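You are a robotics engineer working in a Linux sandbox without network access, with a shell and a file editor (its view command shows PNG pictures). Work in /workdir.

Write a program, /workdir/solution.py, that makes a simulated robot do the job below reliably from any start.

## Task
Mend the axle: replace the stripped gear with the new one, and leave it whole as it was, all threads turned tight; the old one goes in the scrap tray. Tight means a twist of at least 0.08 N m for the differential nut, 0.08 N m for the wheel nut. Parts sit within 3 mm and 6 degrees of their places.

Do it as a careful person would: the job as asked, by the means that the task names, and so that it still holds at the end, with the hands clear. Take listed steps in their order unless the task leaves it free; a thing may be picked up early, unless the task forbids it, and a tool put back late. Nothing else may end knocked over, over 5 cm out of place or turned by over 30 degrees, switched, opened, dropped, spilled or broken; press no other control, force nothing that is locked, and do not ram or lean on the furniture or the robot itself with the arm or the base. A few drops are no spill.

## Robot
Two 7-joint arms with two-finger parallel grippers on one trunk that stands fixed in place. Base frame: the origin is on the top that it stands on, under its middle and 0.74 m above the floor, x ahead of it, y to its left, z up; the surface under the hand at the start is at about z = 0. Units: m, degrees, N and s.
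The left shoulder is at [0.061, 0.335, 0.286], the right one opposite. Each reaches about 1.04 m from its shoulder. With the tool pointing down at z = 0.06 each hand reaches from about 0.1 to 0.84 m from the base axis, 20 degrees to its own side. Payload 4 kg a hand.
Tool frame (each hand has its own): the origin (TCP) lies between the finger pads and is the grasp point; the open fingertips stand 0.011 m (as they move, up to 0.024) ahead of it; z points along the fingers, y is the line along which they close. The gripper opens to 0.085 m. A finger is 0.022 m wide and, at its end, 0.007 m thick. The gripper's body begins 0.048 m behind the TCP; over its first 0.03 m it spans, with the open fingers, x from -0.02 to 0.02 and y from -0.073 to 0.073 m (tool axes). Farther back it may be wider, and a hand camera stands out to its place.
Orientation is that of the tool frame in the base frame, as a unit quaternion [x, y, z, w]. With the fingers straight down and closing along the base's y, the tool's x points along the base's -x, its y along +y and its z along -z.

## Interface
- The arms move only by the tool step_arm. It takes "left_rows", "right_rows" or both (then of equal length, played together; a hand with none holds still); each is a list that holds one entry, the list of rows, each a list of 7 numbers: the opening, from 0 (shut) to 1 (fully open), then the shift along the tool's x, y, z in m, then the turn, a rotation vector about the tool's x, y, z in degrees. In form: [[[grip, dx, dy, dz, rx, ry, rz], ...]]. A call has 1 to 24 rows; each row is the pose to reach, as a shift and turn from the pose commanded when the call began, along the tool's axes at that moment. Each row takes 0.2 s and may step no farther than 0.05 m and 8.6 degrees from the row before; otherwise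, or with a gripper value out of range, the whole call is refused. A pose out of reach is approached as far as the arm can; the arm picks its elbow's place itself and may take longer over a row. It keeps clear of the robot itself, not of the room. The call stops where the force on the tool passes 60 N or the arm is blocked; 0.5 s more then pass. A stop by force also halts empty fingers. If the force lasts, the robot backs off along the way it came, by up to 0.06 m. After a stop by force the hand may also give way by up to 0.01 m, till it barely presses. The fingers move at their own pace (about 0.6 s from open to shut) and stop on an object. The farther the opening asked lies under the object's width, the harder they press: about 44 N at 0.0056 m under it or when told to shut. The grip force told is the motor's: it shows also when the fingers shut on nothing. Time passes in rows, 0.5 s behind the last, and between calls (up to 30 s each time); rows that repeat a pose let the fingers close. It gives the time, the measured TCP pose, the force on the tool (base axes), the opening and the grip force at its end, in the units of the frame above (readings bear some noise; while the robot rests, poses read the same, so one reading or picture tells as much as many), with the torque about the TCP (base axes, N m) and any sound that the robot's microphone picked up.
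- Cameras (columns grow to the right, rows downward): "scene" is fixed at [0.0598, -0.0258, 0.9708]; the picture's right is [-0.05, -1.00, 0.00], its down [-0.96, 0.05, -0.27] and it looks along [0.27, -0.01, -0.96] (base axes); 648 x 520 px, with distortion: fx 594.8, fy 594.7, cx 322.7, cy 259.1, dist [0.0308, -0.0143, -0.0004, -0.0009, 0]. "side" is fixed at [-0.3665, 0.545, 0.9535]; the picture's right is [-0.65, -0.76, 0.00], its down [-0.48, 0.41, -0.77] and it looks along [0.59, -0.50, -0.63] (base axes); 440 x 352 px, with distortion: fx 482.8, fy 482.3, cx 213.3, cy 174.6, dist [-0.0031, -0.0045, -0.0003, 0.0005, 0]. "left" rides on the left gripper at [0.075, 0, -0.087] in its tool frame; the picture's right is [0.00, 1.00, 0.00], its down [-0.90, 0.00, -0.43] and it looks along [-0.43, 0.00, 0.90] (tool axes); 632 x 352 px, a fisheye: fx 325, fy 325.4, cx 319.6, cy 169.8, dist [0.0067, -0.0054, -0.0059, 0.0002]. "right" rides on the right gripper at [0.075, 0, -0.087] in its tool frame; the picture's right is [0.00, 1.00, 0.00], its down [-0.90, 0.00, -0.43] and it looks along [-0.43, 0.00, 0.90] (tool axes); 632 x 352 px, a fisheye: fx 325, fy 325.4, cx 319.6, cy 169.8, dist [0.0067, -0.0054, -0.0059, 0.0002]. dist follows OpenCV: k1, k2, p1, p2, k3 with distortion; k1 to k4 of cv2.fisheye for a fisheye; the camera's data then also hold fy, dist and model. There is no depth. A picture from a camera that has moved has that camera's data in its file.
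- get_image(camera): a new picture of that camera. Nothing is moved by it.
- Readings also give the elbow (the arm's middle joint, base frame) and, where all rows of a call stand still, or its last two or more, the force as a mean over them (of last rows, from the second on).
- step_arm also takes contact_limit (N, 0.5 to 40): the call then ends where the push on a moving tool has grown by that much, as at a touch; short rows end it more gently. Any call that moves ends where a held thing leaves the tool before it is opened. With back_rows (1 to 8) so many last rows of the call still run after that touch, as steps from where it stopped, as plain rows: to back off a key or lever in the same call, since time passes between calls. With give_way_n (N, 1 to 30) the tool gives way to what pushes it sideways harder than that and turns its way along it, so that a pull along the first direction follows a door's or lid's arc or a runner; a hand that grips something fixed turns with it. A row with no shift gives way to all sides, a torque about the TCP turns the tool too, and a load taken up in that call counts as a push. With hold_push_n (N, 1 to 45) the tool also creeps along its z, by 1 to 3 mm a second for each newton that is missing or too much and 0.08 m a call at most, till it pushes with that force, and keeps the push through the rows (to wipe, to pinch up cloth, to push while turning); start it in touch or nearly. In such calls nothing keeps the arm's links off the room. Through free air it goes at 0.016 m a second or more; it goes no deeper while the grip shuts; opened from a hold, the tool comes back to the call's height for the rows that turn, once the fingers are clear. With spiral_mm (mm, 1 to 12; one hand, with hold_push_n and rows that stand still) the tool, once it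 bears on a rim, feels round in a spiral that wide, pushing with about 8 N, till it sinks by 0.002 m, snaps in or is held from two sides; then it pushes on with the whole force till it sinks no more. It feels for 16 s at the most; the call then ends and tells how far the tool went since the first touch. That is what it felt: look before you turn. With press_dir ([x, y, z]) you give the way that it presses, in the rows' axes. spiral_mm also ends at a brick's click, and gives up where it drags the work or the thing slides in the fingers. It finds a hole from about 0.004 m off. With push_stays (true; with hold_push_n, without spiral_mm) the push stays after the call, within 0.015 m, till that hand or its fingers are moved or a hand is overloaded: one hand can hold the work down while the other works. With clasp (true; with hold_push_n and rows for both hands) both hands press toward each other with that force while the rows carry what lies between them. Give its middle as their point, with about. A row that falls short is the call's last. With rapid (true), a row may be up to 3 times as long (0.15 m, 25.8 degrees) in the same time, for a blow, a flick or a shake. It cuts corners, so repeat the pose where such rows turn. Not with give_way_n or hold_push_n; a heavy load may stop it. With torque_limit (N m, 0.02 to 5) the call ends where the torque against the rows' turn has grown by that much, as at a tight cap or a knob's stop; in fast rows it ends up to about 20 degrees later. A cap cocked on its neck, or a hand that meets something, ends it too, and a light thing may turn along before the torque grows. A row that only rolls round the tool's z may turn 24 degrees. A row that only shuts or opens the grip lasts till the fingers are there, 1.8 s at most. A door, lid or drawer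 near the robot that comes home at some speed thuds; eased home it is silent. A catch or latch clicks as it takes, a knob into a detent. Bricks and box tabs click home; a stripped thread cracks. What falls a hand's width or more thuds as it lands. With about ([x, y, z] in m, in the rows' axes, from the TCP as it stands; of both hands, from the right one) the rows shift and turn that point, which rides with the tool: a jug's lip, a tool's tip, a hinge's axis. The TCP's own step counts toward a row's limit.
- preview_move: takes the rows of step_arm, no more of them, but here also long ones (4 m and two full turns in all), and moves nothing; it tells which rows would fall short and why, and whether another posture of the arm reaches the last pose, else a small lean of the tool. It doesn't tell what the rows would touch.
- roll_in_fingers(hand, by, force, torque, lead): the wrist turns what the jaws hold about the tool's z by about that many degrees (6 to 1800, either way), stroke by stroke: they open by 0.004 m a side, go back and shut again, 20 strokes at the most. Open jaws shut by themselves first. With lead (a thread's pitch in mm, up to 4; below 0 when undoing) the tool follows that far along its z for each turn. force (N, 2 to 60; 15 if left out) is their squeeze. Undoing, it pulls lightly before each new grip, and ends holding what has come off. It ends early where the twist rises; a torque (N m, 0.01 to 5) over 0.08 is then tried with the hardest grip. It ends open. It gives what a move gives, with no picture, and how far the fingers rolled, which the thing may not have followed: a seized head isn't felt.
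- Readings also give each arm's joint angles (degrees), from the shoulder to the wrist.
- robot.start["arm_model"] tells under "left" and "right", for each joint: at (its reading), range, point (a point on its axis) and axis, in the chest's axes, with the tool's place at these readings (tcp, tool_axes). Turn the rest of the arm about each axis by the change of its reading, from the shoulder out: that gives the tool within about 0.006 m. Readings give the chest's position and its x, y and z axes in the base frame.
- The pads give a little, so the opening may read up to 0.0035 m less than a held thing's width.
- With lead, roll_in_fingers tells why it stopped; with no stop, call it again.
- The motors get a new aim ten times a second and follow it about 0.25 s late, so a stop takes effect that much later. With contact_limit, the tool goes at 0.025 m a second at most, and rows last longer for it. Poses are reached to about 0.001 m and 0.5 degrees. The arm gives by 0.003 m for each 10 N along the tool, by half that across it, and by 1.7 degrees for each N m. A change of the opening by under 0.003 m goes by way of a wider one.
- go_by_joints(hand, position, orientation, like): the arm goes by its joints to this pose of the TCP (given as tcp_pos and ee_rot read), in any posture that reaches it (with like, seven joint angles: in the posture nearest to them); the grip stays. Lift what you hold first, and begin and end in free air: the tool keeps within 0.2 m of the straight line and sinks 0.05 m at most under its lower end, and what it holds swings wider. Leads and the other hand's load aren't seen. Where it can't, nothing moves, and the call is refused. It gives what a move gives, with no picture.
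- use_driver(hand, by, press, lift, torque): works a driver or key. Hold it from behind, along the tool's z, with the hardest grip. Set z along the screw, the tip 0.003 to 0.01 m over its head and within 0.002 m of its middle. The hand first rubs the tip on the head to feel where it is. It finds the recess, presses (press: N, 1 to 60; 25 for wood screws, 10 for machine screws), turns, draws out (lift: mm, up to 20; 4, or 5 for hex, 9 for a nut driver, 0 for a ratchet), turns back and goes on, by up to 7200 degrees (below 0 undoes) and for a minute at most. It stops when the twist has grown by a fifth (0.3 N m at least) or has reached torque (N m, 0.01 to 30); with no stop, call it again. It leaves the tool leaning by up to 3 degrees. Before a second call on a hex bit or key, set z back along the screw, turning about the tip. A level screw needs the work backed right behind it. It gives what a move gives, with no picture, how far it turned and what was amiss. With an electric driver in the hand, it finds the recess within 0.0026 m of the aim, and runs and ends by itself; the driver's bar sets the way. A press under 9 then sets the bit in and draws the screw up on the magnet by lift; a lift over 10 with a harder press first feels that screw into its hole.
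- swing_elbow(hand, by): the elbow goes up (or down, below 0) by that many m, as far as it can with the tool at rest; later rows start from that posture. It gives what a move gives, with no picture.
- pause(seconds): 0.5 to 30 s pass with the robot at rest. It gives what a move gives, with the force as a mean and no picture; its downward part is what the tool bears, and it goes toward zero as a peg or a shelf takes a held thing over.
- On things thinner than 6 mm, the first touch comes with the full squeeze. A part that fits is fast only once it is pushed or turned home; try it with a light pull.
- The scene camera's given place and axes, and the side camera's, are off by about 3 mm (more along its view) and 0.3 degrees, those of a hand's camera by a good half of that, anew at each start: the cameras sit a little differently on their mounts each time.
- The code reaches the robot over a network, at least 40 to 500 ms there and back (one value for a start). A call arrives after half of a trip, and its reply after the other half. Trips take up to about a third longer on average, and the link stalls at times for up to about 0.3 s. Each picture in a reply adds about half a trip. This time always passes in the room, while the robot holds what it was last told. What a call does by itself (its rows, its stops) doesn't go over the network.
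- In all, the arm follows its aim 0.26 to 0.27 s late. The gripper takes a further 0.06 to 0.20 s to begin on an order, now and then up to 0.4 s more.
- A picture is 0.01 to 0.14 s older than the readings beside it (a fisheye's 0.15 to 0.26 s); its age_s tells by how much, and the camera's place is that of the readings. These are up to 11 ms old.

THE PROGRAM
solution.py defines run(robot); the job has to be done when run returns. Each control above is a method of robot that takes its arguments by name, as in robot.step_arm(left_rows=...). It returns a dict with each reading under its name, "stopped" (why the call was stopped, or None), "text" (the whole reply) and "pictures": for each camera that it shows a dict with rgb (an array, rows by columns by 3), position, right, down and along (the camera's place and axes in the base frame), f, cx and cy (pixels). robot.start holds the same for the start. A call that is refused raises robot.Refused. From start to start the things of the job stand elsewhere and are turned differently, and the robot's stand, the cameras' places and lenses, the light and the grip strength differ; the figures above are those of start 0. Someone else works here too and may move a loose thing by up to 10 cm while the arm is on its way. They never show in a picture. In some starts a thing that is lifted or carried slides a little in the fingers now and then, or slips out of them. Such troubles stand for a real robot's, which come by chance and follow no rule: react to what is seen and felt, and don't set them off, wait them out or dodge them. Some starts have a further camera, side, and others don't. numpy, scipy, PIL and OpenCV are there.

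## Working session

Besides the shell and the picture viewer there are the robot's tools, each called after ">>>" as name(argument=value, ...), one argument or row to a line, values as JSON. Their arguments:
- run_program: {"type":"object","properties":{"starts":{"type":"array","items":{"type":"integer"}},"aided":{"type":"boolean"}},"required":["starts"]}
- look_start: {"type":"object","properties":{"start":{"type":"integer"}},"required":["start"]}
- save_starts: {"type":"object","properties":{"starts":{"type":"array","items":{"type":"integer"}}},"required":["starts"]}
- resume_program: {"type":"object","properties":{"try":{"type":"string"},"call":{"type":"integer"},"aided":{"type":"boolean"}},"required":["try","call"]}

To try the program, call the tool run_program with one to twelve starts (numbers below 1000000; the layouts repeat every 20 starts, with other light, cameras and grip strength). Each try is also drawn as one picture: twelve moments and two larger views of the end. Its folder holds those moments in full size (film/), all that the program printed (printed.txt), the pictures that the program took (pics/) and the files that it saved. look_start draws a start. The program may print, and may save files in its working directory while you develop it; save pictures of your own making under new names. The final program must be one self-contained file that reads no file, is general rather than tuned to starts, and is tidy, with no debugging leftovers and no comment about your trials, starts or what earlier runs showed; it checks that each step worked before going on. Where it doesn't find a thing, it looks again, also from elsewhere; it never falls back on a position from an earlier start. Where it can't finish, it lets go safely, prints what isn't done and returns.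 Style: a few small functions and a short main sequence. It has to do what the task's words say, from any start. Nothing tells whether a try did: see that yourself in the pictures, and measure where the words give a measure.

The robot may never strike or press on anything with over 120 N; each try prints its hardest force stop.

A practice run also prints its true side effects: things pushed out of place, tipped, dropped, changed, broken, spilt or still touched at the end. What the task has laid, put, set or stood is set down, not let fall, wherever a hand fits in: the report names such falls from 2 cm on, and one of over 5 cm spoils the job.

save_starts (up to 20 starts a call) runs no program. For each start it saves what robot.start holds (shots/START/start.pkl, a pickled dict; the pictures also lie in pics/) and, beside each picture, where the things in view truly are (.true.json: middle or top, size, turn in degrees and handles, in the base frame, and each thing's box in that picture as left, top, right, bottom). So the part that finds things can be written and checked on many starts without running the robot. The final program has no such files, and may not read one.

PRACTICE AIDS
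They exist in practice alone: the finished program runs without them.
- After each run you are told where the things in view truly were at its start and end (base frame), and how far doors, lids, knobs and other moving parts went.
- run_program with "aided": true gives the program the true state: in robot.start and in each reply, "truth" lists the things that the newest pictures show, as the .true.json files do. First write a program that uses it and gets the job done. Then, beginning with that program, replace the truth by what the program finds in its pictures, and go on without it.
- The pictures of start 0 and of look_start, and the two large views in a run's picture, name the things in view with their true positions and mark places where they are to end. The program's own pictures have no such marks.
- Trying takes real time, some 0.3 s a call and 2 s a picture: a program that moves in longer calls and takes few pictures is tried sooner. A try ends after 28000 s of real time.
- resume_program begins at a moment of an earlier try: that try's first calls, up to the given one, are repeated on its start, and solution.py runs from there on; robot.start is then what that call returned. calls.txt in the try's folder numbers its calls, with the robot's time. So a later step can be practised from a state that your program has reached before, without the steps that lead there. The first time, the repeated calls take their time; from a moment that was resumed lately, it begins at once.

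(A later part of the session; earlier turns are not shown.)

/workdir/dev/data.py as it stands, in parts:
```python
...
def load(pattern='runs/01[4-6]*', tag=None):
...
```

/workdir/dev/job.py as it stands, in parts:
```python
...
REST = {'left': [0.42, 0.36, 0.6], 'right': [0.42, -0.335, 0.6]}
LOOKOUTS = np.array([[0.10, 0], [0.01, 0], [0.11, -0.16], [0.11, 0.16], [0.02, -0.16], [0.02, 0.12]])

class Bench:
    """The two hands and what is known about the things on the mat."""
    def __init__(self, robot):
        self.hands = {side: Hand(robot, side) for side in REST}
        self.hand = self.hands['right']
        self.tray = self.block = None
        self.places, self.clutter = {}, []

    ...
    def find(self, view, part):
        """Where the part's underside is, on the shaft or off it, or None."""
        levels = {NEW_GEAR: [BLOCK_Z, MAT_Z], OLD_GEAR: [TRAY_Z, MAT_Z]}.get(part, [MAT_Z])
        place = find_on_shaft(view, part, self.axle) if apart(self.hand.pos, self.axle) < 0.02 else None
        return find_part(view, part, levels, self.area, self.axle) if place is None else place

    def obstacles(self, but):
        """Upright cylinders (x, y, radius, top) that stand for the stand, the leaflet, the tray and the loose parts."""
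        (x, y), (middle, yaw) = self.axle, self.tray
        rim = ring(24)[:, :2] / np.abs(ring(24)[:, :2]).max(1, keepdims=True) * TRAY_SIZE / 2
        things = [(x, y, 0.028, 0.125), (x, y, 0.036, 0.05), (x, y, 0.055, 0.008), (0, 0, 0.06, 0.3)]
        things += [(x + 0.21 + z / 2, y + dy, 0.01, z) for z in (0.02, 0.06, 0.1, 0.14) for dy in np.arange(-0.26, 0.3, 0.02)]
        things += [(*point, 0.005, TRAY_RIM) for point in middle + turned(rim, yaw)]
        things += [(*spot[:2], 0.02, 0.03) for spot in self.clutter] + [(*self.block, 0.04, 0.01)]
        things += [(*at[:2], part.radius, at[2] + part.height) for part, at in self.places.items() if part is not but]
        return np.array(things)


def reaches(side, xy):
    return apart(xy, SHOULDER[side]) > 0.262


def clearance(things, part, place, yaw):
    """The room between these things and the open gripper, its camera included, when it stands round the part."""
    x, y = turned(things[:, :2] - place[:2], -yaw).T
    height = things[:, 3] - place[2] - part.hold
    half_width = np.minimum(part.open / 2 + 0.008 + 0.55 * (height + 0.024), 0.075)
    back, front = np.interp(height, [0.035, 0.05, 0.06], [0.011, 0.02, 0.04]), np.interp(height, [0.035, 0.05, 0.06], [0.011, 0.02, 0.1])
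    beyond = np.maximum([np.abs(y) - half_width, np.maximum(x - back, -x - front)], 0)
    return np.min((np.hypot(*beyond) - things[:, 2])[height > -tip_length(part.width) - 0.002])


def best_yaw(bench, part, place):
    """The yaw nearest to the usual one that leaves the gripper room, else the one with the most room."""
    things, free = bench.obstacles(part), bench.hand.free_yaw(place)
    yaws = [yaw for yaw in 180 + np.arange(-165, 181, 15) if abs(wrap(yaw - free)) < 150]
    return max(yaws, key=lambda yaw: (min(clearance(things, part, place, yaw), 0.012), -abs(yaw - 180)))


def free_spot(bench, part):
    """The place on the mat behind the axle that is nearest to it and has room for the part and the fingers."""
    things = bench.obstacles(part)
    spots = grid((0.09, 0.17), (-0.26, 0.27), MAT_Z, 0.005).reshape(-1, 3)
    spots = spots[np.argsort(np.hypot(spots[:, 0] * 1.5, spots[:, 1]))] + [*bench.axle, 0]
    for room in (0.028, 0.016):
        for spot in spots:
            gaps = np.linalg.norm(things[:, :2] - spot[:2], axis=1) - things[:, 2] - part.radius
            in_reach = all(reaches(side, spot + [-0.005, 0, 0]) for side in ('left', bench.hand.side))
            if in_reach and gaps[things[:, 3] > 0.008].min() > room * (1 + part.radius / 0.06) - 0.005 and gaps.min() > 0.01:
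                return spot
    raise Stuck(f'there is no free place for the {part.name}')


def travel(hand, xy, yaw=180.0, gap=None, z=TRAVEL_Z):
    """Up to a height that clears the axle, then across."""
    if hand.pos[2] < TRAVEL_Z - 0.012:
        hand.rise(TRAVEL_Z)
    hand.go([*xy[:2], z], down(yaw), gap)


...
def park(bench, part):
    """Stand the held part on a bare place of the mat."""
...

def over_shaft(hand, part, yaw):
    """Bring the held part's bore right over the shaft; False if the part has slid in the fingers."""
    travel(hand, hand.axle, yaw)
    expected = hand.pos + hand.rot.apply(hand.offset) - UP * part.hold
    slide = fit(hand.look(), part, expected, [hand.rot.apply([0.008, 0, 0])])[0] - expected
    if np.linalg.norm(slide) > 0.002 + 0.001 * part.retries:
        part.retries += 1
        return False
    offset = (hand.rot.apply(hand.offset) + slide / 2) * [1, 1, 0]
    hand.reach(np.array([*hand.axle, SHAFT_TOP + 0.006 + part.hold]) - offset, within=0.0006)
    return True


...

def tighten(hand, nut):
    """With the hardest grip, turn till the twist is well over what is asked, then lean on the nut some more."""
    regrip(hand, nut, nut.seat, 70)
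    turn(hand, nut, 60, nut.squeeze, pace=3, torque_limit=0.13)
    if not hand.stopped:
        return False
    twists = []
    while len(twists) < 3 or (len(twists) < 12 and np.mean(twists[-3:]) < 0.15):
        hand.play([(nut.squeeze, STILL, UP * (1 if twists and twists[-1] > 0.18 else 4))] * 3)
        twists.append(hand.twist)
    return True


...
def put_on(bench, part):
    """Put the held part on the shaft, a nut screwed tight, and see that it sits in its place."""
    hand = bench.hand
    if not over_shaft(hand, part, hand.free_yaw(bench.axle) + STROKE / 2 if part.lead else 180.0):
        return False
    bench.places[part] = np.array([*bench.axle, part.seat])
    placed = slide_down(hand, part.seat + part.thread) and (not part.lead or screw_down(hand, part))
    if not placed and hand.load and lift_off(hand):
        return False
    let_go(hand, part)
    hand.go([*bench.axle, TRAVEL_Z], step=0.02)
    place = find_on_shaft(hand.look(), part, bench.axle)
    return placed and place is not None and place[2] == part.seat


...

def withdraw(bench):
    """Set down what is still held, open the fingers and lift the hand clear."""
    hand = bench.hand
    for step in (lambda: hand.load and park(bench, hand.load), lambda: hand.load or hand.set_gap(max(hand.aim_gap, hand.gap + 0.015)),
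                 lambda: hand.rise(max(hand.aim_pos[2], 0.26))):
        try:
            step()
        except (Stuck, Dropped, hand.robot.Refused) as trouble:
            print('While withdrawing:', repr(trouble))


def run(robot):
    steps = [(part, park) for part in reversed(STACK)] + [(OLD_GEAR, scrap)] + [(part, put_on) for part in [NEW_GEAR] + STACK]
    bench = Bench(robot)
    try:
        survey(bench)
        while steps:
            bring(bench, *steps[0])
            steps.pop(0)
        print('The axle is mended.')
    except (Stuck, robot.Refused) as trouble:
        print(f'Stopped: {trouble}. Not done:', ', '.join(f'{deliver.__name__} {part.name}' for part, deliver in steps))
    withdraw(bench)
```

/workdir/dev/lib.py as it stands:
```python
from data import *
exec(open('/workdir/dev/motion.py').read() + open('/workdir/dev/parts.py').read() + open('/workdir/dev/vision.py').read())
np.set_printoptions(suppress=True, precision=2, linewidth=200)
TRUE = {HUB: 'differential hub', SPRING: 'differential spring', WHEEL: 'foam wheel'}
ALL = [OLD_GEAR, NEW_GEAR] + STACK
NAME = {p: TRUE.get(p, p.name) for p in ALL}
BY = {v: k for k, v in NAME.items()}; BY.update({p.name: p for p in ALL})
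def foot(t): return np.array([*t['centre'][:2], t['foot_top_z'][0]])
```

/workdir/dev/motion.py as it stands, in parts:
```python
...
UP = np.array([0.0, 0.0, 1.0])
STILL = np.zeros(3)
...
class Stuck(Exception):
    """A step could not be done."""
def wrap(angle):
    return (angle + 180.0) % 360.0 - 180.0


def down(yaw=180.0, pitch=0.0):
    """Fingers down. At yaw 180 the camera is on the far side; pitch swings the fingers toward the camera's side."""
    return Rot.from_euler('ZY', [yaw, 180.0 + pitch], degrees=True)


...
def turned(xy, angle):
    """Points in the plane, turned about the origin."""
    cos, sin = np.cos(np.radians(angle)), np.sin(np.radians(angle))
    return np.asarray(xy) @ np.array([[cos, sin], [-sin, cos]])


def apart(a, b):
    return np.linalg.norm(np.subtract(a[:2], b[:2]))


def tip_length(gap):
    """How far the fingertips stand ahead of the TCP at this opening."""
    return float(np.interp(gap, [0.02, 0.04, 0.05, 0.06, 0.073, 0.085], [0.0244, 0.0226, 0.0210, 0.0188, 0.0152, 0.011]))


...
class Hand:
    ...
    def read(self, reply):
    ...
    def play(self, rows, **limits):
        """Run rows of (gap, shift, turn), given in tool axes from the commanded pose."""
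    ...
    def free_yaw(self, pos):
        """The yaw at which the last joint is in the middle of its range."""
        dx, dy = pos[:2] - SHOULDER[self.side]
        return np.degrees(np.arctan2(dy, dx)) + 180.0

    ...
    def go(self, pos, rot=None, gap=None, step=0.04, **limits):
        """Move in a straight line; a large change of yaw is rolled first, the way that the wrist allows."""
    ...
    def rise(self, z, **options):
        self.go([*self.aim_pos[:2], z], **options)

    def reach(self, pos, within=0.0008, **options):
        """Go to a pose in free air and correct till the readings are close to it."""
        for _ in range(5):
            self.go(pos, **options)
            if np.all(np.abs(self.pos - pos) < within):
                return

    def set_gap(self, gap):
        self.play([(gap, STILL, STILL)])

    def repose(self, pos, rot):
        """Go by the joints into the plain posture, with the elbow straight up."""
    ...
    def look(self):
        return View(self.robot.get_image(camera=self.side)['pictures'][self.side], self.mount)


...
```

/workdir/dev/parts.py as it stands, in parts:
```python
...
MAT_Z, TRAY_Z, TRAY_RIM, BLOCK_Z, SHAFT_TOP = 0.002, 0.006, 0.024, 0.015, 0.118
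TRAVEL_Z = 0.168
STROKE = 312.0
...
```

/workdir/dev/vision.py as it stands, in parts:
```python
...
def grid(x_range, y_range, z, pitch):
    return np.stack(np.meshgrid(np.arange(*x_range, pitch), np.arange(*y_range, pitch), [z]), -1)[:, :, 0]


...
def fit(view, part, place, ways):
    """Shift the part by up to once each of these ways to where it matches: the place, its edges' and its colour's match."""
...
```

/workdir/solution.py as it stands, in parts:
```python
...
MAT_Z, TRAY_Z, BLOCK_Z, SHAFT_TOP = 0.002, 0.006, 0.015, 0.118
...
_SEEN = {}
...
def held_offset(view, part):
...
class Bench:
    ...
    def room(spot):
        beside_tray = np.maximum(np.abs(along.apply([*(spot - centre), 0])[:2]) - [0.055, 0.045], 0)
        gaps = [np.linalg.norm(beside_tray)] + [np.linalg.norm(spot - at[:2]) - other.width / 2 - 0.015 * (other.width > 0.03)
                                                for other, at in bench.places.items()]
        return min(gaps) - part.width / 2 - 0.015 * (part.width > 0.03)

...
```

```bash
cd /workdir/dev; python - <<'E'
s = open('job.py').read()
a = s.index("def clearance("); b = s.index("def travel(")
s = s[:a] + '''def clearance(things, part, place, yaw):
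    """The room between these things and the open gripper, its camera included, when it stands round the part."""
    x, y = turned(things[:, :2] - place[:2], -yaw).T
    height = things[:, 3] - (place[2] + part.hold - tip_length(part.width))
    side = np.minimum(part.open / 2 + np.interp(height, [0, 0.025, 0.04, 0.06, 0.08], [0.008, 0.014, 0.03, 0.04, 0.07]), 0.075)
    back, front = (np.interp(height, [0.06, 0.07, 0.085], [0.013, 0.02, far]) for far in (0.04, 0.1))
    beyond = np.maximum([np.abs(y) - side, np.maximum(x - back, -x - front)], 0)
    return np.min((np.hypot(*beyond) - things[:, 2])[height > -0.002])


def best_yaw(bench, part, place):
    """The yaw nearest to the usual one that leaves the gripper room, else the one with the most room."""
    things, free = bench.obstacles(part), bench.hand.free_yaw(place)
    yaws = [yaw for yaw in 180 + np.arange(-165, 181, 15) if abs(wrap(yaw - free)) < 150]
    return max(yaws, key=lambda yaw: (min(clearance(things, part, place, yaw), ROOM), -abs(yaw - 180)))


def free_spot(bench, part):
    """The place on the mat behind the axle that is nearest to it and has room for the part and the fingers."""
    things = bench.obstacles(part)
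    spots = grid((0.09, 0.17), (-0.26, 0.27), MAT_Z, 0.005).reshape(-1, 3)
    spots = spots[np.argsort(np.hypot(spots[:, 0] * 1.5, spots[:, 1]))] + [*bench.axle, 0]
    for yaws in ([180], [90, 135, 225]):
        for spot in spots:
            gap = np.min(np.linalg.norm(things[:, :2] - spot[:2], axis=1) - things[:, 2]) - part.radius
            if (gap > 0.018 and all(reaches(side, spot - [0.005, 0, 0]) for side in ('left', bench.hand.side))
                    and any(clearance(things, part, spot, yaw) > ROOM for yaw in yaws)):
                return spot
    raise Stuck(f'there is no free place for the {part.name}')


''' + s[b:]
s = s.replace("LOOKOUTS =", "ROOM = 0.011\nLOOKOUTS =", 1).replace("(x, y, 0.055, 0.008)", "(x, y, 0.05, 0.008)")
open('job.py','w').write(s)
E
python t13.py
```

```text
0 [(90, 0, 180, 22), (90, -55, 180, 22), (90, 50, 180, 11), (90, 100, 180, 14), (125, 30, 180, 12), (90, -145, 180, 15)] 180 62
1 [(90, 15, 180, 14), (90, 70, 180, 22), (90, 160, 180, 13), (110, -110, 180, 12), (130, 150, 180, 14), (90, 210, 180, 12)] 180 47
2 [(90, 0, 180, 22), (90, -55, 180, 22), (90, 50, 180, 11), (90, 100, 180, 14), (125, 30, 180, 12), (90, 150, 180, 13)] 180 47
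3 [(90, 0, 180, 22), (90, -55, 180, 22), (90, 50, 180, 11), (125, 25, 180, 12), (110, 100, 180, 14), (135, -125, 180, 12)] 180 62
4 [(90, 0, 180, 22), (90, -55, 180, 22), (90, 50, 180, 11), (90, 100, 180, 14), (125, 30, 180, 12), (90, -145, 180, 15)] 180 62
5 [(90, 0, 180, 22), (90, -55, 180, 22), (90, 50, 180, 11), (90, 100, 180, 14), (125, 30, 180, 12), (90, -145, 180, 15)] 180 62
6 [(90, 0, 180, 22), (90, -55, 180, 22), (90, 50, 180, 11), (90, 100, 180, 14), (125, 30, 180, 12), (90, -145, 180, 15)] 180 62
7 [(90, 0, 180, 22), (90, -55, 180, 22), (90, 50, 180, 11), (90, 100, 180, 14), (125, 30, 180, 12), (90, -145, 180, 15)] 180 62
8 [(90, 0, 180, 22), (90, 55, 180, 22), (90, -120, 180, 12), (125, -25, 180, 12), (90, 145, 180, 14), (130, 130, 180, 11)] 180 57
9 [(90, 5, 180, 11), (90, 60, 180, 22), (90, -100, 180, 13), (90, 150, 180, 15), (125, 145, 180, 14), (90, 200, 180, 13)] 180 47
10 [(90, 0, 180, 22), (90, 55, 180, 22), (90, -50, 180, 11), (125, -25, 180, 12), (90, 145, 180, 14), (115, -150, 180, 15)] 180 57
11 [(90, 0, 180, 22), (90, -55, 180, 22), (90, 50, 180, 11), (90, 100, 180, 14), (125, 30, 180, 12), (90, 150, 180, 13)] 180 47
12 [(90, 0, 180, 22), (90, -55, 180, 22), (90, 50, 180, 11), (90, 100, 180, 14), (125, 30, 180, 12), (90, 150, 180, 13)] 180 47
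13 [(90, 0, 180, 22), (90, 55, 180, 22), (90, -50, 180, 11), (90, -100, 180, 14), (125, -30, 180, 12), (90, 145, 180, 15)] 180 47
14 [(90, 0, 180, 22), (90, 55, 180, 22), (90, -50, 180, 11), (125, -25, 180, 12), (90, 145, 180, 14), (125, -75, 180, 12)] 180 57
15 [(90, 0, 180, 22), (90, -55, 180, 22), (90, 50, 180, 11), (90, 100, 180, 14), (125, 30, 180, 12), (100, -145, 180, 15)] 180 62
16 [(90, 0, 180, 22), (90, 55, 180, 22), (95, -50, 180, 11), (130, -20, 180, 11), (90, 145, 180, 14), (135, -70, 180, 13)] 180 57
17 [(90, 0, 180, 22), (90, 55, 180, 22), (125, -30, 180, 12), (90, 145, 180, 15), (120, -135, 180, 11), (130, 130, 180, 11)] 180 57
18 [(90, 15, 180, 13), (90, 70, 180, 22), (100, -100, 180, 12), (135, 0, 180, 12), (90, 160, 180, 14), (130, 145, 180, 11)] 180 48
19 [(90, 0, 180, 22), (90, 55, 180, 22), (95, -50, 180, 11), (130, -20, 180, 11), (130, -70, 180, 12), (135, 125, 180, 12)] 180 57
```

```bash
cd /workdir/dev; grep -h "left the tool" ../runs/01[4-6]*/log.txt | cut -c1-220; python - <<'E'
s = open('job.py').read()
def rep(a, b):
    global s
    assert s.count(a) == 1, (s.count(a), a)
    s = s.replace(a, b)
rep("[height > -0.002]", "[height > -0.006]")
rep("if apart(self.hand.pos, self.axle) < 0.02 else None", "if np.linalg.norm(self.hand.pos - [*self.axle, TRAVEL_Z]) < 0.02 else None")
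rep("self.places, self.clutter = {}, []", "self.places, self.clutter, self.slid = {}, [], []")
a = s.index("def over_shaft("); b = s.index("def tighten(")
s = s[:a] + '''def held_offset(bench, part):
    """How far the held part's bore is beside the TCP, or None if the part has slid in the fingers."""
    hand = bench.hand
    offset = hand.rot.apply(hand.offset)
    expected = hand.pos + offset - UP * part.hold
    slide = fit(hand.look(), part, expected, [hand.rot.apply([0.008, 0, 0])])[0] - expected
    if np.linalg.norm(slide) > 0.002 + 0.0007 * bench.slid.count(part):
        bench.slid.append(part)
        return None
    return (offset + slide / 2)[:2]


def slide_down(hand, part, xy):
    """Lower the held part over the shaft till it bears, a nut on its thread's start; feel for the hole where it catches."""
    hand.reach([*xy, SHAFT_TOP + 0.006 + part.hold], within=0.0006)
    z = part.seat + part.thread + part.hold
    for _ in range(5):
        hand.go([*xy, z - 0.004], step=0.003, contact_limit=4)
        if hand.pos[2] > z + 0.003:
            hand.play([(hand.aim_gap, STILL, STILL)] * 2, hold_push_n=8, spiral_mm=3)
        if hand.pos[2] < z + 0.003:
            return True
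        xy = hand.pos[:2]
    return False


''' + s[b:]
rep('''    if not over_shaft(hand, part, hand.free_yaw(bench.axle) + STROKE / 2 if part.lead else 180.0):
        return False
''', '''    travel(hand, bench.axle, hand.free_yaw(bench.axle) + STROKE / 2 if part.lead else 180.0)
    offset = held_offset(bench, part)
    if offset is None:
        return False
''')
rep("slide_down(hand, part.seat + part.thread) and", "slide_down(hand, part, bench.axle - offset) and")
rep("place[2] == part.seat", "place[2] < part.seat + 0.001")
a = s.index("def withdraw("); b = s.index("def run(")
s = s[:a] + '''def withdraw(bench):
    """Set down what is still held, and lift the open hand clear."""
    hand = bench.hand
    try:
        if hand.load:
            park(bench, hand.load)
        hand.set_gap(hand.gap + 0.015)
        hand.rise(max(hand.aim_pos[2], 0.26))
    except (Stuck, Dropped, hand.robot.Refused) as trouble:
        print('The hand could not withdraw:', repr(trouble))


''' + s[b:]
open('job.py','w').write(s)
E
cat > wrap.py <<'E'


# ---------------- development wrapper ----------------
import pickle as _pk, time as _time, sys as _sys, functools as _ft
np.set_printoptions(suppress=True, precision=4, linewidth=220)
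_LOG = open('log.txt', 'w')
def log(*a): print(*a, file=_LOG, flush=True)
_TAG = ['']; _SEEN = {}; _B = [None]
_NAMES = ('stripped gear', 'new gear', 'differential hub', 'thrust bearing', 'differential spring', 'differential nut', 'foam wheel', 'wheel nut', 'scrap tray')

class _Spy:
    def __init__(s, robot):
        s._r, s.start, s.Refused, s.n, s.truth, s.last = robot, robot.start, robot.Refused, 0, robot.start.get('truth'), robot.start
    def __getattr__(s, name):
        f = getattr(s._r, name)
        def call(**kw):
            fr = _sys._getframe(1); who = []
            while fr and fr.f_code.co_name not in ('run', '_run'):
                who.append(fr.f_code.co_name); fr = fr.f_back
            who = '/'.join(w for w in reversed(who) if w not in ('play', 'call', 'bring', 'w', '<listcomp>', '<genexpr>', '<lambda>'))
            try:
                r = f(**kw)
            except s.Refused as e:
                log('   REFUSED', who, name, e); raise
            s.n += name != 'preview_move'
            if name == 'preview_move':
                log('   preview', who, r['text'][:300]); return r
            if name == 'get_image':
                cam = kw['camera']; s.truth = r.get('truth'); H = _B[0].hands.get(cam) if _B[0] else None
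                _pk.dump({'pic': r['pictures'][cam], 'truth': s.truth, 'who': who, 'cam': cam, 'tag': _TAG[0], 'mount': H and H.mount, 'axle': H and H.axle,
                          'r': {k: v for k, v in s.last.items() if k not in ('pictures', 'truth', 'arm_model')}}, open(f'p{s.n:03d}.pkl', 'wb'))
                log(f'{s.n:3d} t{s.last["clock"]:.0f} {who} PIC {cam} {_TAG[0]}')
                for t in s.truth or []:
                    if 'centre' in t and t['name'] in _NAMES:
                        key = (tuple(t['centre']), round(t['tilt'] / 2), t['yaw'] if 'nut' in t['name'] else 0)
                        if _SEEN.get(t['name']) != key:
                            _SEEN[t['name']] = key
                            log('        T', t['name'], t['centre'], 'yaw', t['yaw'], 'tilt', t['tilt'], t['foot_top_z'])
                return r
            s.last = r
            k = kw.get('hand') or ('left' if 'left_rows' in kw else 'right' if 'right_rows' in kw else 'left')
            R = Rot.from_quat(r[k + '_ee_rot']); x = R.apply([-1, 0, 0]); a = R.apply([0, 0, 1])
            ex = [l for l in r['text'].split('\n') if l and not l.startswith(('left_', 'right_', 'left joints', 'right joints', 'chest', 'clock', 'stopped in'))]
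            st = (r['stopped'] or '').replace('stopped in ', '').replace('the commanded pose', 'cmd')
            st = st.replace("the force on the tool changed by as much as was asked; cmd now lies on the row's line, as far along as the tool got", 'TOUCH').replace('; cmd is now the measured one', '')
            log(f"{s.n:3d} t{r['clock']:.0f} {who} {k[0].upper()} {np.round(np.array(r[k + '_tcp_pos']) * 1e3, 1)} yaw{np.degrees(np.arctan2(x[1], x[0])):.0f} tl{np.round(np.degrees(a[:2]), 1)} F{r[k + '_force']} Mz{r[k + '_moment'][2]} g{r[k + '_finger_gap'] * 1e3:.1f}/{r[k + '_gripper_force']:.0f} J{[int(v) for v in r[k + '_joint angles']]} ey{r[k + '_elbow'][1]:.2f}", st, ex or '')
            return r
        return call

def _trace(name, before=None, after=None):
    f = globals()[name]
    @_ft.wraps(f)
    def w(*a, **k):
        if before: before(*a, **k)
        try:
            r = f(*a, **k)
        except Dropped:
            if name in ('fetch', 'park', 'put_on', 'scrap'): log('   !! DROPPED in', name, _TAG[0])
            raise
        if after: after(r, *a, **k)
        return r
    globals()[name] = w

def _begin(bench, part, deliver):
    _TAG[0] = part.name; log('====', deliver.__name__, part.name)
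def _miss(name):
    return lambda r, *a, **k: (r is None or r is False or r is np.False_) and log('   !!', name, 'missed', _TAG[0])
_trace('survey', lambda b: _B.__setitem__(0, b))
_trace('bring', _begin)
_trace('fit', None, lambda r, v, part, place, ways: log('        fit', part.name, np.round(r[0] * 1e3, 1), 'by', np.round((r[0] - place) * 1e3, 1), 'edge %.2f colour %.2f' % r[1:]))
_trace('find_tray', None, lambda r, *a: log('        tray', r))
_trace('calibrate', None, lambda r, h: log('        CAL', h.side, np.round(h.axle * 1e3, 2), np.round(h.mount * 1e3, 2)))
for _n in ('fetch', 'park', 'put_on', 'scrap', 'grip', 'lift_off', 'unscrew', 'set_down', 'is_bare', 'held_offset', 'slide_down', 'tighten', 'screw_down', 'confirm'):
    _trace(_n, None, _miss(_n))

_run = run
def run(robot):
    t = _time.time()
    _run(_Spy(robot))
    log('wall', round(_time.time() - t))
E
cat > build.sh <<'E'
#!/bin/bash
# build.sh [final]
cd /workdir/dev
if [ "$1" = final ]; then cat motion.py parts.py vision.py job.py > ../solution.py; else cat motion.py parts.py vision.py job.py wrap.py $1 > ../solution.py; fi
python -m pyflakes ../solution.py 2>/dev/null; python -m py_compile ../solution.py && wc -l ../solution.py
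E
chmod +x build.sh; ./build.sh; python t13.py | cut -c1-170 | sed -n '1p;2p;4p;9p;19p;20p'
```

```text
435 t889 go L [284.   -8.4 160.7] yaw-140 tl[ 0.9 -0.9] F[1.2, 0.3, 1.6] Mz0.0 g11.6/0 J[107, 51, 89, 109, -54, 76, -40] ey0.00 row 3 (left hand): the held thing left the tool 
527 t1019 go L [181.1  41.3 184.7] yaw-146 tl[ 0.1 -1.4] F[0.0, -0.1, -0.2] Mz0.01 g11.8/0 J[129, 26, 85, 123, -32, 57, -60] ey0.18 row 3 (left hand): the held thing left the tool 
427 t878 go L [235.3  37.  163.5] yaw-142 tl[ 0.3 -0.5] F[-1.0, 0.3, 0.1] Mz0.02 g11.7/0 J[112, 29, 75, 120, -35, 56, -56] ey0.13 row 3 (left hand): the held thing left the tool 
213 t368 put_on/over_shaft/travel/go L [427.   40.2 167.7] yaw-180 tl[-0.   0.1] F[0.3, 0.6, 0.0] Mz0.03 g9.6/0 J[46, 29, 12, 94, -7, 56, -32] ey0.18 row 4 (left hand): the held thing left the tool 
838 ../solution.py
0 [(90, 0, 180, 22), (90, -65, 180, 11), (90, 50, 180, 11), (90, 100, 180, 14), (125, 20, 180, 12), (90, 150, 180, 13)] 180 47
1 [(90, 15, 180, 14), (90, 80, 180, 11), (90, 170, 180, 13), (110, -110, 180, 12), (135, 5, 180, 11), (135, 150, 180, 12)] 180 43
3 [(90, 0, 180, 22), (90, -65, 180, 11), (90, 50, 180, 11), (125, 15, 180, 12), (110, 100, 180, 14), (135, -135, 180, 12)] 180 62
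8 [(90, 0, 180, 22), (90, 65, 180, 11), (90, -120, 180, 12), (125, -15, 180, 12), (90, 155, 180, 14), (130, 140, 180, 11)] 180 51
18 [(90, 15, 180, 13), (90, 80, 180, 11), (100, -100, 180, 12), (130, 5, 180, 11), (90, 170, 180, 14), (90, -205, 180, 11)] 180 43
19 [(90, 0, 180, 22), (90, 65, 180, 11), (95, -50, 180, 11), (130, -10, 180, 11), (130, -65, 180, 12), (120, -250, 180, 11)] 180 51
```

>>> run_program(
  starts=[3,5,11,14],
  aided=true,
)

```text
start 3: the program ran to its end; ended at 6 s after 3 calls; force stops 0; side effects: none; picture: runs/018_start3/film.png
truly, at the start (base frame, m): new gear middle [0.148, 0.205, 0.019], turned -90.0 degrees; foam wheel middle [0.133, 0.04, 0.086], turned -90.0 degrees; wheel nut middle [0.133, 0.04, 0.115], turned -90.0 degrees; stripped gear middle [0.133, 0.04, 0.056], turned -90.0 degrees; scrap tray top [0.167, -0.138, 0.006], turned 59.0 degrees; leaflet middle [0.433, 0.013, 0.133], turned -91.0 degrees; leaflet middle [0.439, 0.66, 0.133], turned -90.0 degrees; drive cup middle [0.233, 0.47, 0.015], turned -90.0 degrees; belt pulley middle [0.233, 0.535, 0.009], turned -90.0 degrees; small bearing carrier middle [0.16, 0.43, 0.008], turned -90.0 degrees; small bearing carrier middle [0.16, 0.485, 0.008], turned -90.0 degrees
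truly, at the end (base frame, m): new gear middle [0.148, 0.205, 0.019], turned -90.0 degrees; foam wheel middle [0.133, 0.04, 0.086], turned -90.0 degrees; wheel nut middle [0.133, 0.04, 0.115], turned -90.0 degrees; stripped gear middle [0.133, 0.04, 0.056], turned -90.0 degrees; scrap tray top [0.167, -0.138, 0.006], turned 59.0 degrees; leaflet middle [0.433, 0.013, 0.133], turned -91.0 degrees; leaflet middle [0.439, 0.66, 0.133], turned -90.0 degrees; drive cup middle [0.233, 0.47, 0.015], turned -90.0 degrees
Stopped: the left hand did not get to [0.42 0.36 0.6 ]. Not done: park wheel nut, park wheel, park differential nut, park spring, park thrust bearing, park hub, scrap stripped gear, put_on new gear, put_on hub, put_on thrust bearing, put_on spring, put_on differential nut, put_on wheel, put_on wheel nut

start 5: the program ran to its end; ended at 33 s after 15 calls; force stops 0; side effects: none; picture: runs/018_start5/film.png
truly, at the start (base frame, m): new gear middle [0.298, 0.205, 0.019], turned -90.0 degrees; foam wheel middle [0.283, 0.04, 0.086], turned -90.0 degrees; wheel nut middle [0.283, 0.04, 0.115], turned -90.0 degrees; stripped gear middle [0.283, 0.04, 0.056], turned -90.0 degrees; scrap tray top [0.262, -0.096, 0.006], turned 80.0 degrees; leaflet middle [0.592, 0.067, 0.133], turned -89.0 degrees; drive cup middle [0.383, 0.47, 0.015], turned -90.0 degrees; scrap tray middle [0.262, -0.096, 0.013], turned -100.0 degrees; small bearing carrier middle [0.31, 0.43, 0.008], turned -90.0 degrees; small bearing carrier middle [0.31, 0.485, 0.008], turned -90.0 degrees; belt pulley middle [0.383, 0.535, 0.009], turned -90.0 degrees; upper gear case middle [0.228, 0.459, 0.013], turned -90.0 degrees; large bearing carrier middle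 [0.318, 0.54, 0.008], turned -90.0 degrees
truly, at the end (base frame, m): new gear middle [0.298, 0.205, 0.019], turned -90.0 degrees; foam wheel middle [0.283, 0.04, 0.086], turned -90.0 degrees; wheel nut middle [0.283, 0.04, 0.115], turned -90.0 degrees; stripped gear middle [0.283, 0.04, 0.056], turned -90.0 degrees; scrap tray top [0.262, -0.096, 0.006], turned 80.0 degrees; scrap tray middle [0.262, -0.096, 0.013], turned -100.0 degrees; leaflet middle [0.592, 0.067, 0.133], turned -89.0 degrees
Stopped: the wheel is not where it showed before. Not done: park wheel nut, park wheel, park differential nut, park spring, park thrust bearing, park hub, scrap stripped gear, put_on new gear, put_on hub, put_on thrust bearing, put_on spring, put_on differential nut, put_on wheel, put_on wheel nut

start 11: the program ran to its end; ended at 28 s after 9 calls; force stops 0; side effects: none; picture: runs/018_start11/film.png
truly, at the start (base frame, m): new gear middle [0.298, 0.155, 0.019], turned -90.0 degrees; foam wheel middle [0.283, -0.01, 0.086], turned -90.0 degrees; wheel nut middle [0.283, -0.01, 0.115], turned -90.0 degrees; stripped gear middle [0.283, -0.01, 0.056], turned -90.0 degrees; scrap tray top [0.293, -0.194, 0.006], turned 65.0 degrees; leaflet middle [0.592, -0.034, 0.133], turned -92.0 degrees; scrap tray middle [0.293, -0.194, 0.013], turned -115.0 degrees; small bearing carrier middle [0.31, 0.38, 0.008], turned -90.0 degrees; drive cup middle [0.383, 0.42, 0.015], turned -90.0 degrees; small bearing carrier middle [0.31, 0.435, 0.008], turned -90.0 degrees; upper gear case middle [0.228, 0.409, 0.013], turned -90.0 degrees; belt pulley middle [0.383, 0.485, 0.009], turned -90.0 degrees
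truly, at the end (base frame, m): new gear middle [0.298, 0.155, 0.019], turned -90.0 degrees; foam wheel middle [0.283, -0.01, 0.086], turned -90.0 degrees; wheel nut middle [0.283, -0.01, 0.115], turned -90.0 degrees; stripped gear middle [0.283, -0.01, 0.056], turned -90.0 degrees; scrap tray top [0.293, -0.194, 0.006], turned 65.0 degrees; scrap tray middle [0.293, -0.194, 0.013], turned -115.0 degrees; leaflet middle [0.592, -0.034, 0.133], turned -92.0 degrees
Stopped: the wheel is not where it showed before. Not done: park wheel nut, park wheel, park differential nut, park spring, park thrust bearing, park hub, scrap stripped gear, put_on new gear, put_on hub, put_on thrust bearing, put_on spring, put_on differential nut, put_on wheel, put_on wheel nut

start 14: the program ran to its end; ended at 32 s after 12 calls; force stops 0; side effects: none; picture: runs/018_start14/film.png
truly, at the start (base frame, m): new gear middle [0.248, 0.155, 0.019], turned -90.0 degrees; foam wheel middle [0.233, -0.01, 0.086], turned -90.0 degrees; wheel nut middle [0.233, -0.01, 0.115], turned -90.0 degrees; stripped gear middle [0.233, -0.01, 0.056], turned -90.0 degrees; scrap tray top [0.264, -0.157, 0.006], turned 52.0 degrees; leaflet middle [0.54, -0.047, 0.133], turned -93.0 degrees; scrap tray middle [0.264, -0.157, 0.013], turned -128.0 degrees; small bearing carrier middle [0.26, 0.38, 0.008], turned -90.0 degrees; drive cup middle [0.333, 0.42, 0.015], turned -90.0 degrees; small bearing carrier middle [0.26, 0.435, 0.008], turned -90.0 degrees
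truly, at the end (base frame, m): new gear middle [0.248, 0.155, 0.019], turned -90.0 degrees; foam wheel middle [0.233, -0.01, 0.086], turned -90.0 degrees; wheel nut middle [0.233, -0.01, 0.115], turned -90.0 degrees; stripped gear middle [0.233, -0.01, 0.056], turned -90.0 degrees; scrap tray top [0.264, -0.157, 0.006], turned 52.0 degrees; scrap tray middle [0.264, -0.157, 0.013], turned -128.0 degrees; leaflet middle [0.54, -0.047, 0.133], turned -93.0 degrees
Stopped: the wheel is not where it showed before. Not done: park wheel nut, park wheel, park differential nut, park spring, park thrust bearing, park hub, scrap stripped gear, put_on new gear, put_on hub, put_on thrust bearing, put_on spring, put_on differential nut, put_on wheel, put_on wheel nut
```

```bash
cd /workdir; for s in 3 5 14; do grep -v "   T " runs/018_start$s/log.txt | cut -c1-260; done
```

```text
  1 t4 survey/repose L [437.9 395.2 398.7] yaw-49 tl[ 4.7 -0.2] F[0.0, 0.4, 0.8] Mz-0.03 g85.1/0 J[29, 6, 46, 84, -6, 86, -114] ey0.31 stopped (left hand): the arm was blocked (forearm on something outside) ['the left forearm leant on something, up to 66 N', '
  2 t5 withdraw/set_gap R [453.9 -72.5 368.7] yaw0 tl[0. 0.] F[0.3, 1.0, -0.1] Mz-0.02 g85.1/0 J[24, 22, -14, 67, 5, 90, 142] ey-0.27  ['the left forearm leant on something, up to 8 N', 'hardest press of base, trunk or arm so far: 64 N', 'stops so far: 1']
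  3 t6 withdraw/rise/go R [453.9 -72.5 368.7] yaw0 tl[0. 0.] F[0.5, 0.4, 0.1] Mz0.02 g85.1/0 J[24, 22, -14, 67, 5, 90, 142] ey-0.27  ['the left forearm leant on something, up to 7 N', 'hardest press of base, trunk or arm so far: 64 N', 'stops so far: 1']
wall 6
  1 t8 survey/repose L [419.7 359.7 600.2] yaw-180 tl[28.8 -0.1] F[0.7, 0.5, -0.7] Mz0.0 g85.1/0 J[17, -9, 18, 67, 2, 91, 2] ey0.35  
  2 t18 survey/repose R [289.9  -0.1 330.4] yaw-180 tl[-0.2 -0.1] F[0.5, -0.9, 0.1] Mz-0.03 g85.4/0 J[55, 12, 0, 87, 0, 79, -54] ey-0.26  
  3 t19 survey/search/travel/go R [289.8   0.  329.4] yaw180 tl[0.5 0.2] F[-0.1, -0.3, -0.1] Mz0.02 g85.4/0 J[55, 12, 0, 88, 0, 79, -55] ey-0.26  
  4 t19 survey/search/look PIC right 
  5 t20 survey/search/travel/go R [199.9  -0.1 329.6] yaw180 tl[ 0.1 -0.1] F[0.6, 0.1, -0.2] Mz0.01 g85.4/0 J[63, 7, -4, 94, 0, 78, -67] ey-0.28  
  6 t20 survey/search/look PIC right 
  7 t22 survey/search/travel/go R [ 299.8 -161.3  329. ] yaw-180 tl[0.2 0.2] F[-0.1, -0.6, 0.4] Mz0.02 g85.4/0 J[44, -2, 9, 104, 0, 77, -35] ey-0.35  
  8 t22 survey/search/look PIC right 
  9 t25 survey/search/travel/go R [301.4 161.1 330.5] yaw180 tl[0.1 0.1] F[-0.3, -0.5, 0.1] Mz0.03 g85.4/0 J[64, 33, 1, 56, 0, 90, -63] ey-0.12  
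 10 t25 survey/search/look PIC right 
        fit wheel [284.4  42.1  64. ] by [0.4 0.1 0. ] edge 0.35 colour 0.83
 11 t28 survey/calibrate/reach/go R [301.  160.7 330. ] yaw-31 tl[0.1 0.1] F[0.0, 0.6, -0.4] Mz0.01 g85.4/0 J[42, 41, -52, 54, 31, 95, 66] ey-0.15  
 12 t30 survey/calibrate/reach/go R [284.3  42.  164.3] yaw-31 tl[ 0.2 -0.1] F[0.1, 0.9, 0.2] Mz-0.01 g71.9/0 J[24, 37, -53, 100, 34, 60, 58] ey-0.23  
 13 t30 survey/calibrate/look PIC right 
        fit wheel [283.7  40.4  64. ] by [-0.6 -1.7  0. ] edge 0.13 colour 0.88
   !! confirm missed 
 14 t32 withdraw/set_gap R [284.2  42.2 164.4] yaw-31 tl[0.1 0.1] F[-0.1, 0.0, 0.3] Mz0.0 g85.2/0 J[24, 37, -53, 100, 34, 60, 58] ey-0.23  
 15 t33 withdraw/rise/go R [284.4  43.  260.6] yaw-31 tl[-0.2  0.1] F[0.4, -0.2, 0.4] Mz-0.02 g85.2/0 J[21, 30, -58, 89, 26, 74, 65] ey-0.26  
wall 48
  1 t8 survey/repose L [419.9 359.7 600.5] yaw180 tl[28.8  0.1] F[0.7, -0.4, 0.0] Mz0.01 g85.0/0 J[18, -9, 18, 67, 2, 91, 1] ey0.36  
  2 t19 survey/repose R [290.5  -0.3 330.3] yaw-180 tl[0.1 0.2] F[-0.6, 0.5, 1.3] Mz0.0 g85.4/0 J[54, 12, 0, 87, 0, 79, -54] ey-0.26  
  3 t20 survey/search/travel/go R [289.4   0.9 330.3] yaw180 tl[ 0.1 -0.3] F[-0.3, -0.5, 0.1] Mz0.01 g85.4/0 J[54, 13, 0, 87, 0, 80, -55] ey-0.25  
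  4 t20 survey/search/look PIC right 
        fit wheel [233.1  -7.9  64. ] by [0.1 1.1 0. ] edge 0.26 colour 0.86
  5 t23 survey/calibrate/reach/go R [289.3   0.1 329.9] yaw-28 tl[-0.1 -0.3] F[0.7, 0.2, -0.5] Mz-0.02 g85.4/0 J[7, 32, -81, 85, 32, 89, 64] ey-0.31  
  6 t25 survey/calibrate/reach/go R [233.3 -10.6 163.9] yaw-28 tl[-0.1 -0.2] F[-0.6, -0.8, 0.5] Mz-0.02 g72.4/0 J[14, 38, -72, 112, 42, 61, 47] ey-0.28  
  7 t25 survey/calibrate/look PIC right 
        fit wheel [231.6 -10.8  64. ] by [-1.5 -2.9  0. ] edge 0.19 colour 0.82
        fit wheel [232.6 -11.4  61.7] by [ 1.  -0.6 -2.3] edge 0.18 colour 0.83
  8 t28 survey/calibrate/reach/go R [232.6  -7.2 164.1] yaw152 tl[-0.2  0.1] F[-0.4, -0.3, -0.1] Mz0.02 g72.4/0 J[107, 28, 65, 115, -32, 56, -54] ey-0.13  
  9 t29 survey/calibrate/reach/go R [233.2  -7.9 163.8] yaw152 tl[-0.3  0.2] F[-0.5, 0.3, -0.1] Mz0.01 g72.0/0 J[107, 28, 65, 115, -32, 56, -54] ey-0.13  
 10 t29 survey/calibrate/look PIC right 
        fit wheel [233.4  -8.5  64. ] by [ 0.3 -0.6  0. ] edge 0.15 colour 0.89
   !! confirm missed 
 11 t30 withdraw/set_gap R [233.2  -7.9 163.7] yaw152 tl[-0.2  0.2] F[0.7, 0.7, 0.1] Mz-0.02 g85.2/0 J[107, 28, 65, 115, -32, 56, -54] ey-0.13  
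 12 t32 withdraw/rise/go R [233.6  -8.8 259.7] yaw152 tl[-0.2  0.3] F[-0.5, 0.1, 0.6] Mz-0.02 g85.2/0 J[116, 20, 74, 105, -21, 70, -64] ey-0.19  
wall 41
```

```bash
cd /workdir; ls runs/018_start3/film shots/3 shots/3/pics shots/19/pics; head -1 runs/018_start3/log.txt | cut -c180-; python - <<'E'
import pickle, numpy as np
for s in (3,19,15,5):
    st = pickle.load(open(f'shots/{s}/start.pkl','rb'))
    print(s, [ (st[k+'_tcp_pos'], st[k+'_joint angles'], st[k+'_elbow']) for k in ('left','right')])
E
```

```text
runs/018_start3/film:
00_0s.png
01_0s.png
02_0s.png
03_6s.png
04_6s.png
05_6s.png
06_6s.png
07_6s.png
08_6s.png
09_6s.png
10_6s.png
11_6s.png

shots/19/pics:
000_left.json
000_left.png
000_left.true.json
000_right.json
000_right.png
000_right.true.json
000_scene.json
000_scene.png
000_scene.true.json
000_side.json
000_side.png
000_side.true.json

shots/3:
pics
start.pkl

shots/3/pics:
000_left.json
000_left.png
000_left.true.json
000_right.json
000_right.png
000_right.true.json
000_scene.json
000_scene.png
000_scene.true.json
000_side.json
000_side.png
000_side.true.json
rearm on something outside) ['the left forearm leant on something, up to 66 N', 'hardest press of base, trunk or arm so far: 64 N', 'stops so far: 1', 'stopped (left hand): the arm was blocked (forearm on something outside); the commanded pose is now the measured one']
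3 [([0.4287, 0.4046, 0.3554], [32.7, 11.2, 55.0, 89.4, -9.2, 84.1, -157.3], [0.1364, 0.2901, 0.6992]), ([0.4539, -0.0725, 0.3688], [24.0, 22.7, -14.8, 67.5, 5.7, 90.5, 142.4], [0.2112, -0.2699, 0.6736])]
19 [([0.3787, 0.2606, 0.3309], [-29.3, 5.1, -44.7, 98.4, 3.6, 78.0, 163.9], [0.0866, 0.3489, 0.7035]), ([0.3695, -0.0706, 0.3514], [29.8, 13.1, -12.9, 83.6, 2.9, 83.6, 137.3], [0.1451, -0.2877, 0.6962])]
15 [([0.4361, 0.3245, 0.3953], [56.5, 15.5, 75.1, 82.8, -15.0, 93.0, -162.7], [0.1327, 0.2361, 0.6896]), ([0.4554, -0.0645, 0.364], [20.9, 24.1, -21.5, 67.1, 8.6, 90.2, 139.4], [0.2186, -0.2759, 0.6712])]
5 [([0.4573, 0.2935, 0.3197], [-127.0, -47.1, -74.9, 88.3, -46.4, 102.1, -133.8], [0.2411, 0.0741, 0.5676]), ([0.3692, -0.0709, 0.3604], [29.5, 13.0, -13.3, 82.2, 3.0, 85.2, 137.2], [0.1441, -0.2921, 0.696])]
```

View /workdir/runs/018_start3/film.png

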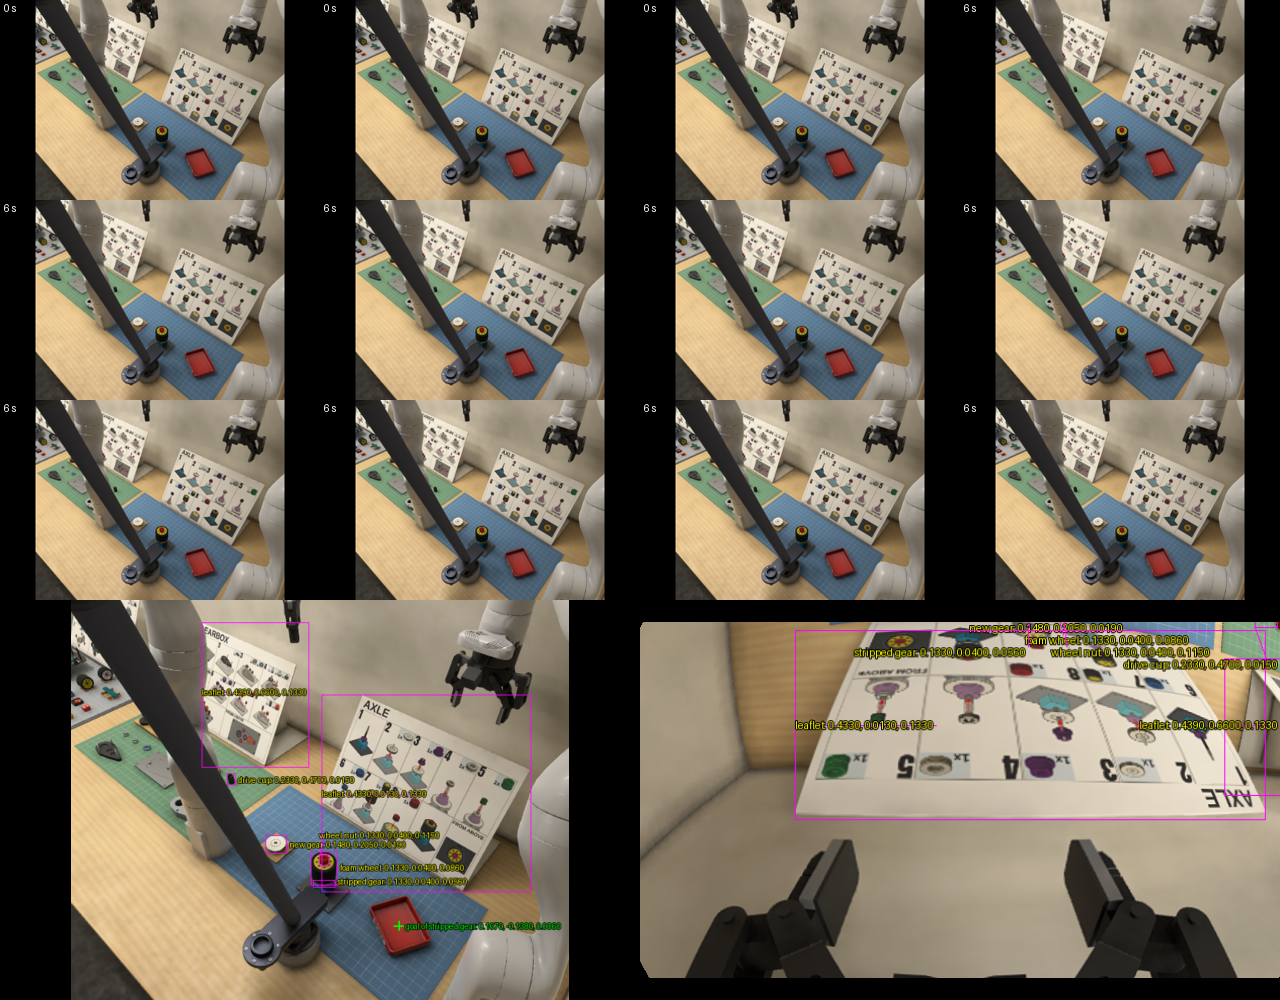

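```bash
cd /workdir/dev; cat > x_up.py <<'E'

def run(robot):
    bench = Bench(_Spy(robot)); R = bench.hands['right']; L = bench.hands['left']
    R.repose([0.25, -0.15, 0.3], down(0))
    for pos, yaw, pitch in (([0.30, -0.08, 0.40], 25, -90), ([0.30, -0.08, 0.45], 25, -115), ([0.3, -0.08, 0.45], 60, -110)):
        try:
            R.repose(pos, down(yaw, pitch)); R.look()
        except Exception as e: print(e)
E
./build.sh x_up.py
```

```text
846 ../solution.py
```

>>> run_program(
  starts=[3,9],
  aided=true,
)

```text
start 3: the program ran to its end; ended at 4 s after 4 calls; force stops 0; side effects: none; picture: runs/019_start3/film.png
truly, at the start (base frame, m): new gear middle [0.148, 0.205, 0.019], turned -90.0 degrees; foam wheel middle [0.133, 0.04, 0.086], turned -90.0 degrees; wheel nut middle [0.133, 0.04, 0.115], turned -90.0 degrees; stripped gear middle [0.133, 0.04, 0.056], turned -90.0 degrees; scrap tray top [0.167, -0.138, 0.006], turned 59.0 degrees; leaflet middle [0.433, 0.013, 0.133], turned -91.0 degrees; leaflet middle [0.439, 0.66, 0.133], turned -90.0 degrees; drive cup middle [0.233, 0.47, 0.015], turned -90.0 degrees; belt pulley middle [0.233, 0.535, 0.009], turned -90.0 degrees; small bearing carrier middle [0.16, 0.43, 0.008], turned -90.0 degrees; small bearing carrier middle [0.16, 0.485, 0.008], turned -90.0 degrees
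truly, at the end (base frame, m): new gear middle [0.148, 0.205, 0.019], turned -90.0 degrees; foam wheel middle [0.133, 0.04, 0.086], turned -90.0 degrees; wheel nut middle [0.133, 0.04, 0.115], turned -90.0 degrees; stripped gear middle [0.133, 0.04, 0.056], turned -90.0 degrees; scrap tray top [0.167, -0.138, 0.006], turned 59.0 degrees; scrap tray middle [0.167, -0.138, 0.013], turned -121.0 degrees; leaflet middle [0.433, 0.013, 0.133], turned -91.0 degrees; leaflet middle [0.439, 0.66, 0.133], turned -90.0 degrees; drive cup middle [0.233, 0.47, 0.015], turned -90.0 degrees; belt pulley middle [0.233, 0.535, 0.009], turned -90.0 degrees; small bearing carrier middle [0.16, 0.43, 0.008], turned -90.0 degrees; small bearing carrier middle [0.16, 0.485, 0.008], turned -90.0 degrees
it found no way there; nothing moved
it found no way there; nothing moved
it found no way there; nothing moved

start 9: the program ran to its end; ended at 3 s after 4 calls; force stops 0; side effects: none; picture: runs/019_start9/film.png
truly, at the start (base frame, m): new gear middle [0.348, 0.205, 0.019], turned -90.0 degrees; foam wheel middle [0.333, 0.04, 0.086], turned -90.0 degrees; wheel nut middle [0.333, 0.04, 0.115], turned -90.0 degrees; stripped gear middle [0.333, 0.04, 0.056], turned -90.0 degrees; scrap tray top [0.419, -0.063, 0.006], turned 73.0 degrees; scrap tray middle [0.419, -0.063, 0.013], turned -107.0 degrees; leaflet middle [0.639, 0.068, 0.133], turned -93.0 degrees; small bearing carrier middle [0.36, 0.43, 0.008], turned -90.0 degrees
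truly, at the end (base frame, m): new gear middle [0.348, 0.205, 0.019], turned -90.0 degrees; foam wheel middle [0.333, 0.04, 0.086], turned -90.0 degrees; wheel nut middle [0.333, 0.04, 0.115], turned -90.0 degrees; stripped gear middle [0.333, 0.04, 0.056], turned -90.0 degrees; scrap tray top [0.419, -0.063, 0.006], turned 73.0 degrees; scrap tray middle [0.419, -0.063, 0.013], turned -107.0 degrees; leaflet middle [0.639, 0.068, 0.133], turned -93.0 degrees; small bearing carrier middle [0.36, 0.43, 0.008], turned -90.0 degrees
it found no way there; nothing moved
it found no way there; nothing moved
it found no way there; nothing moved
```

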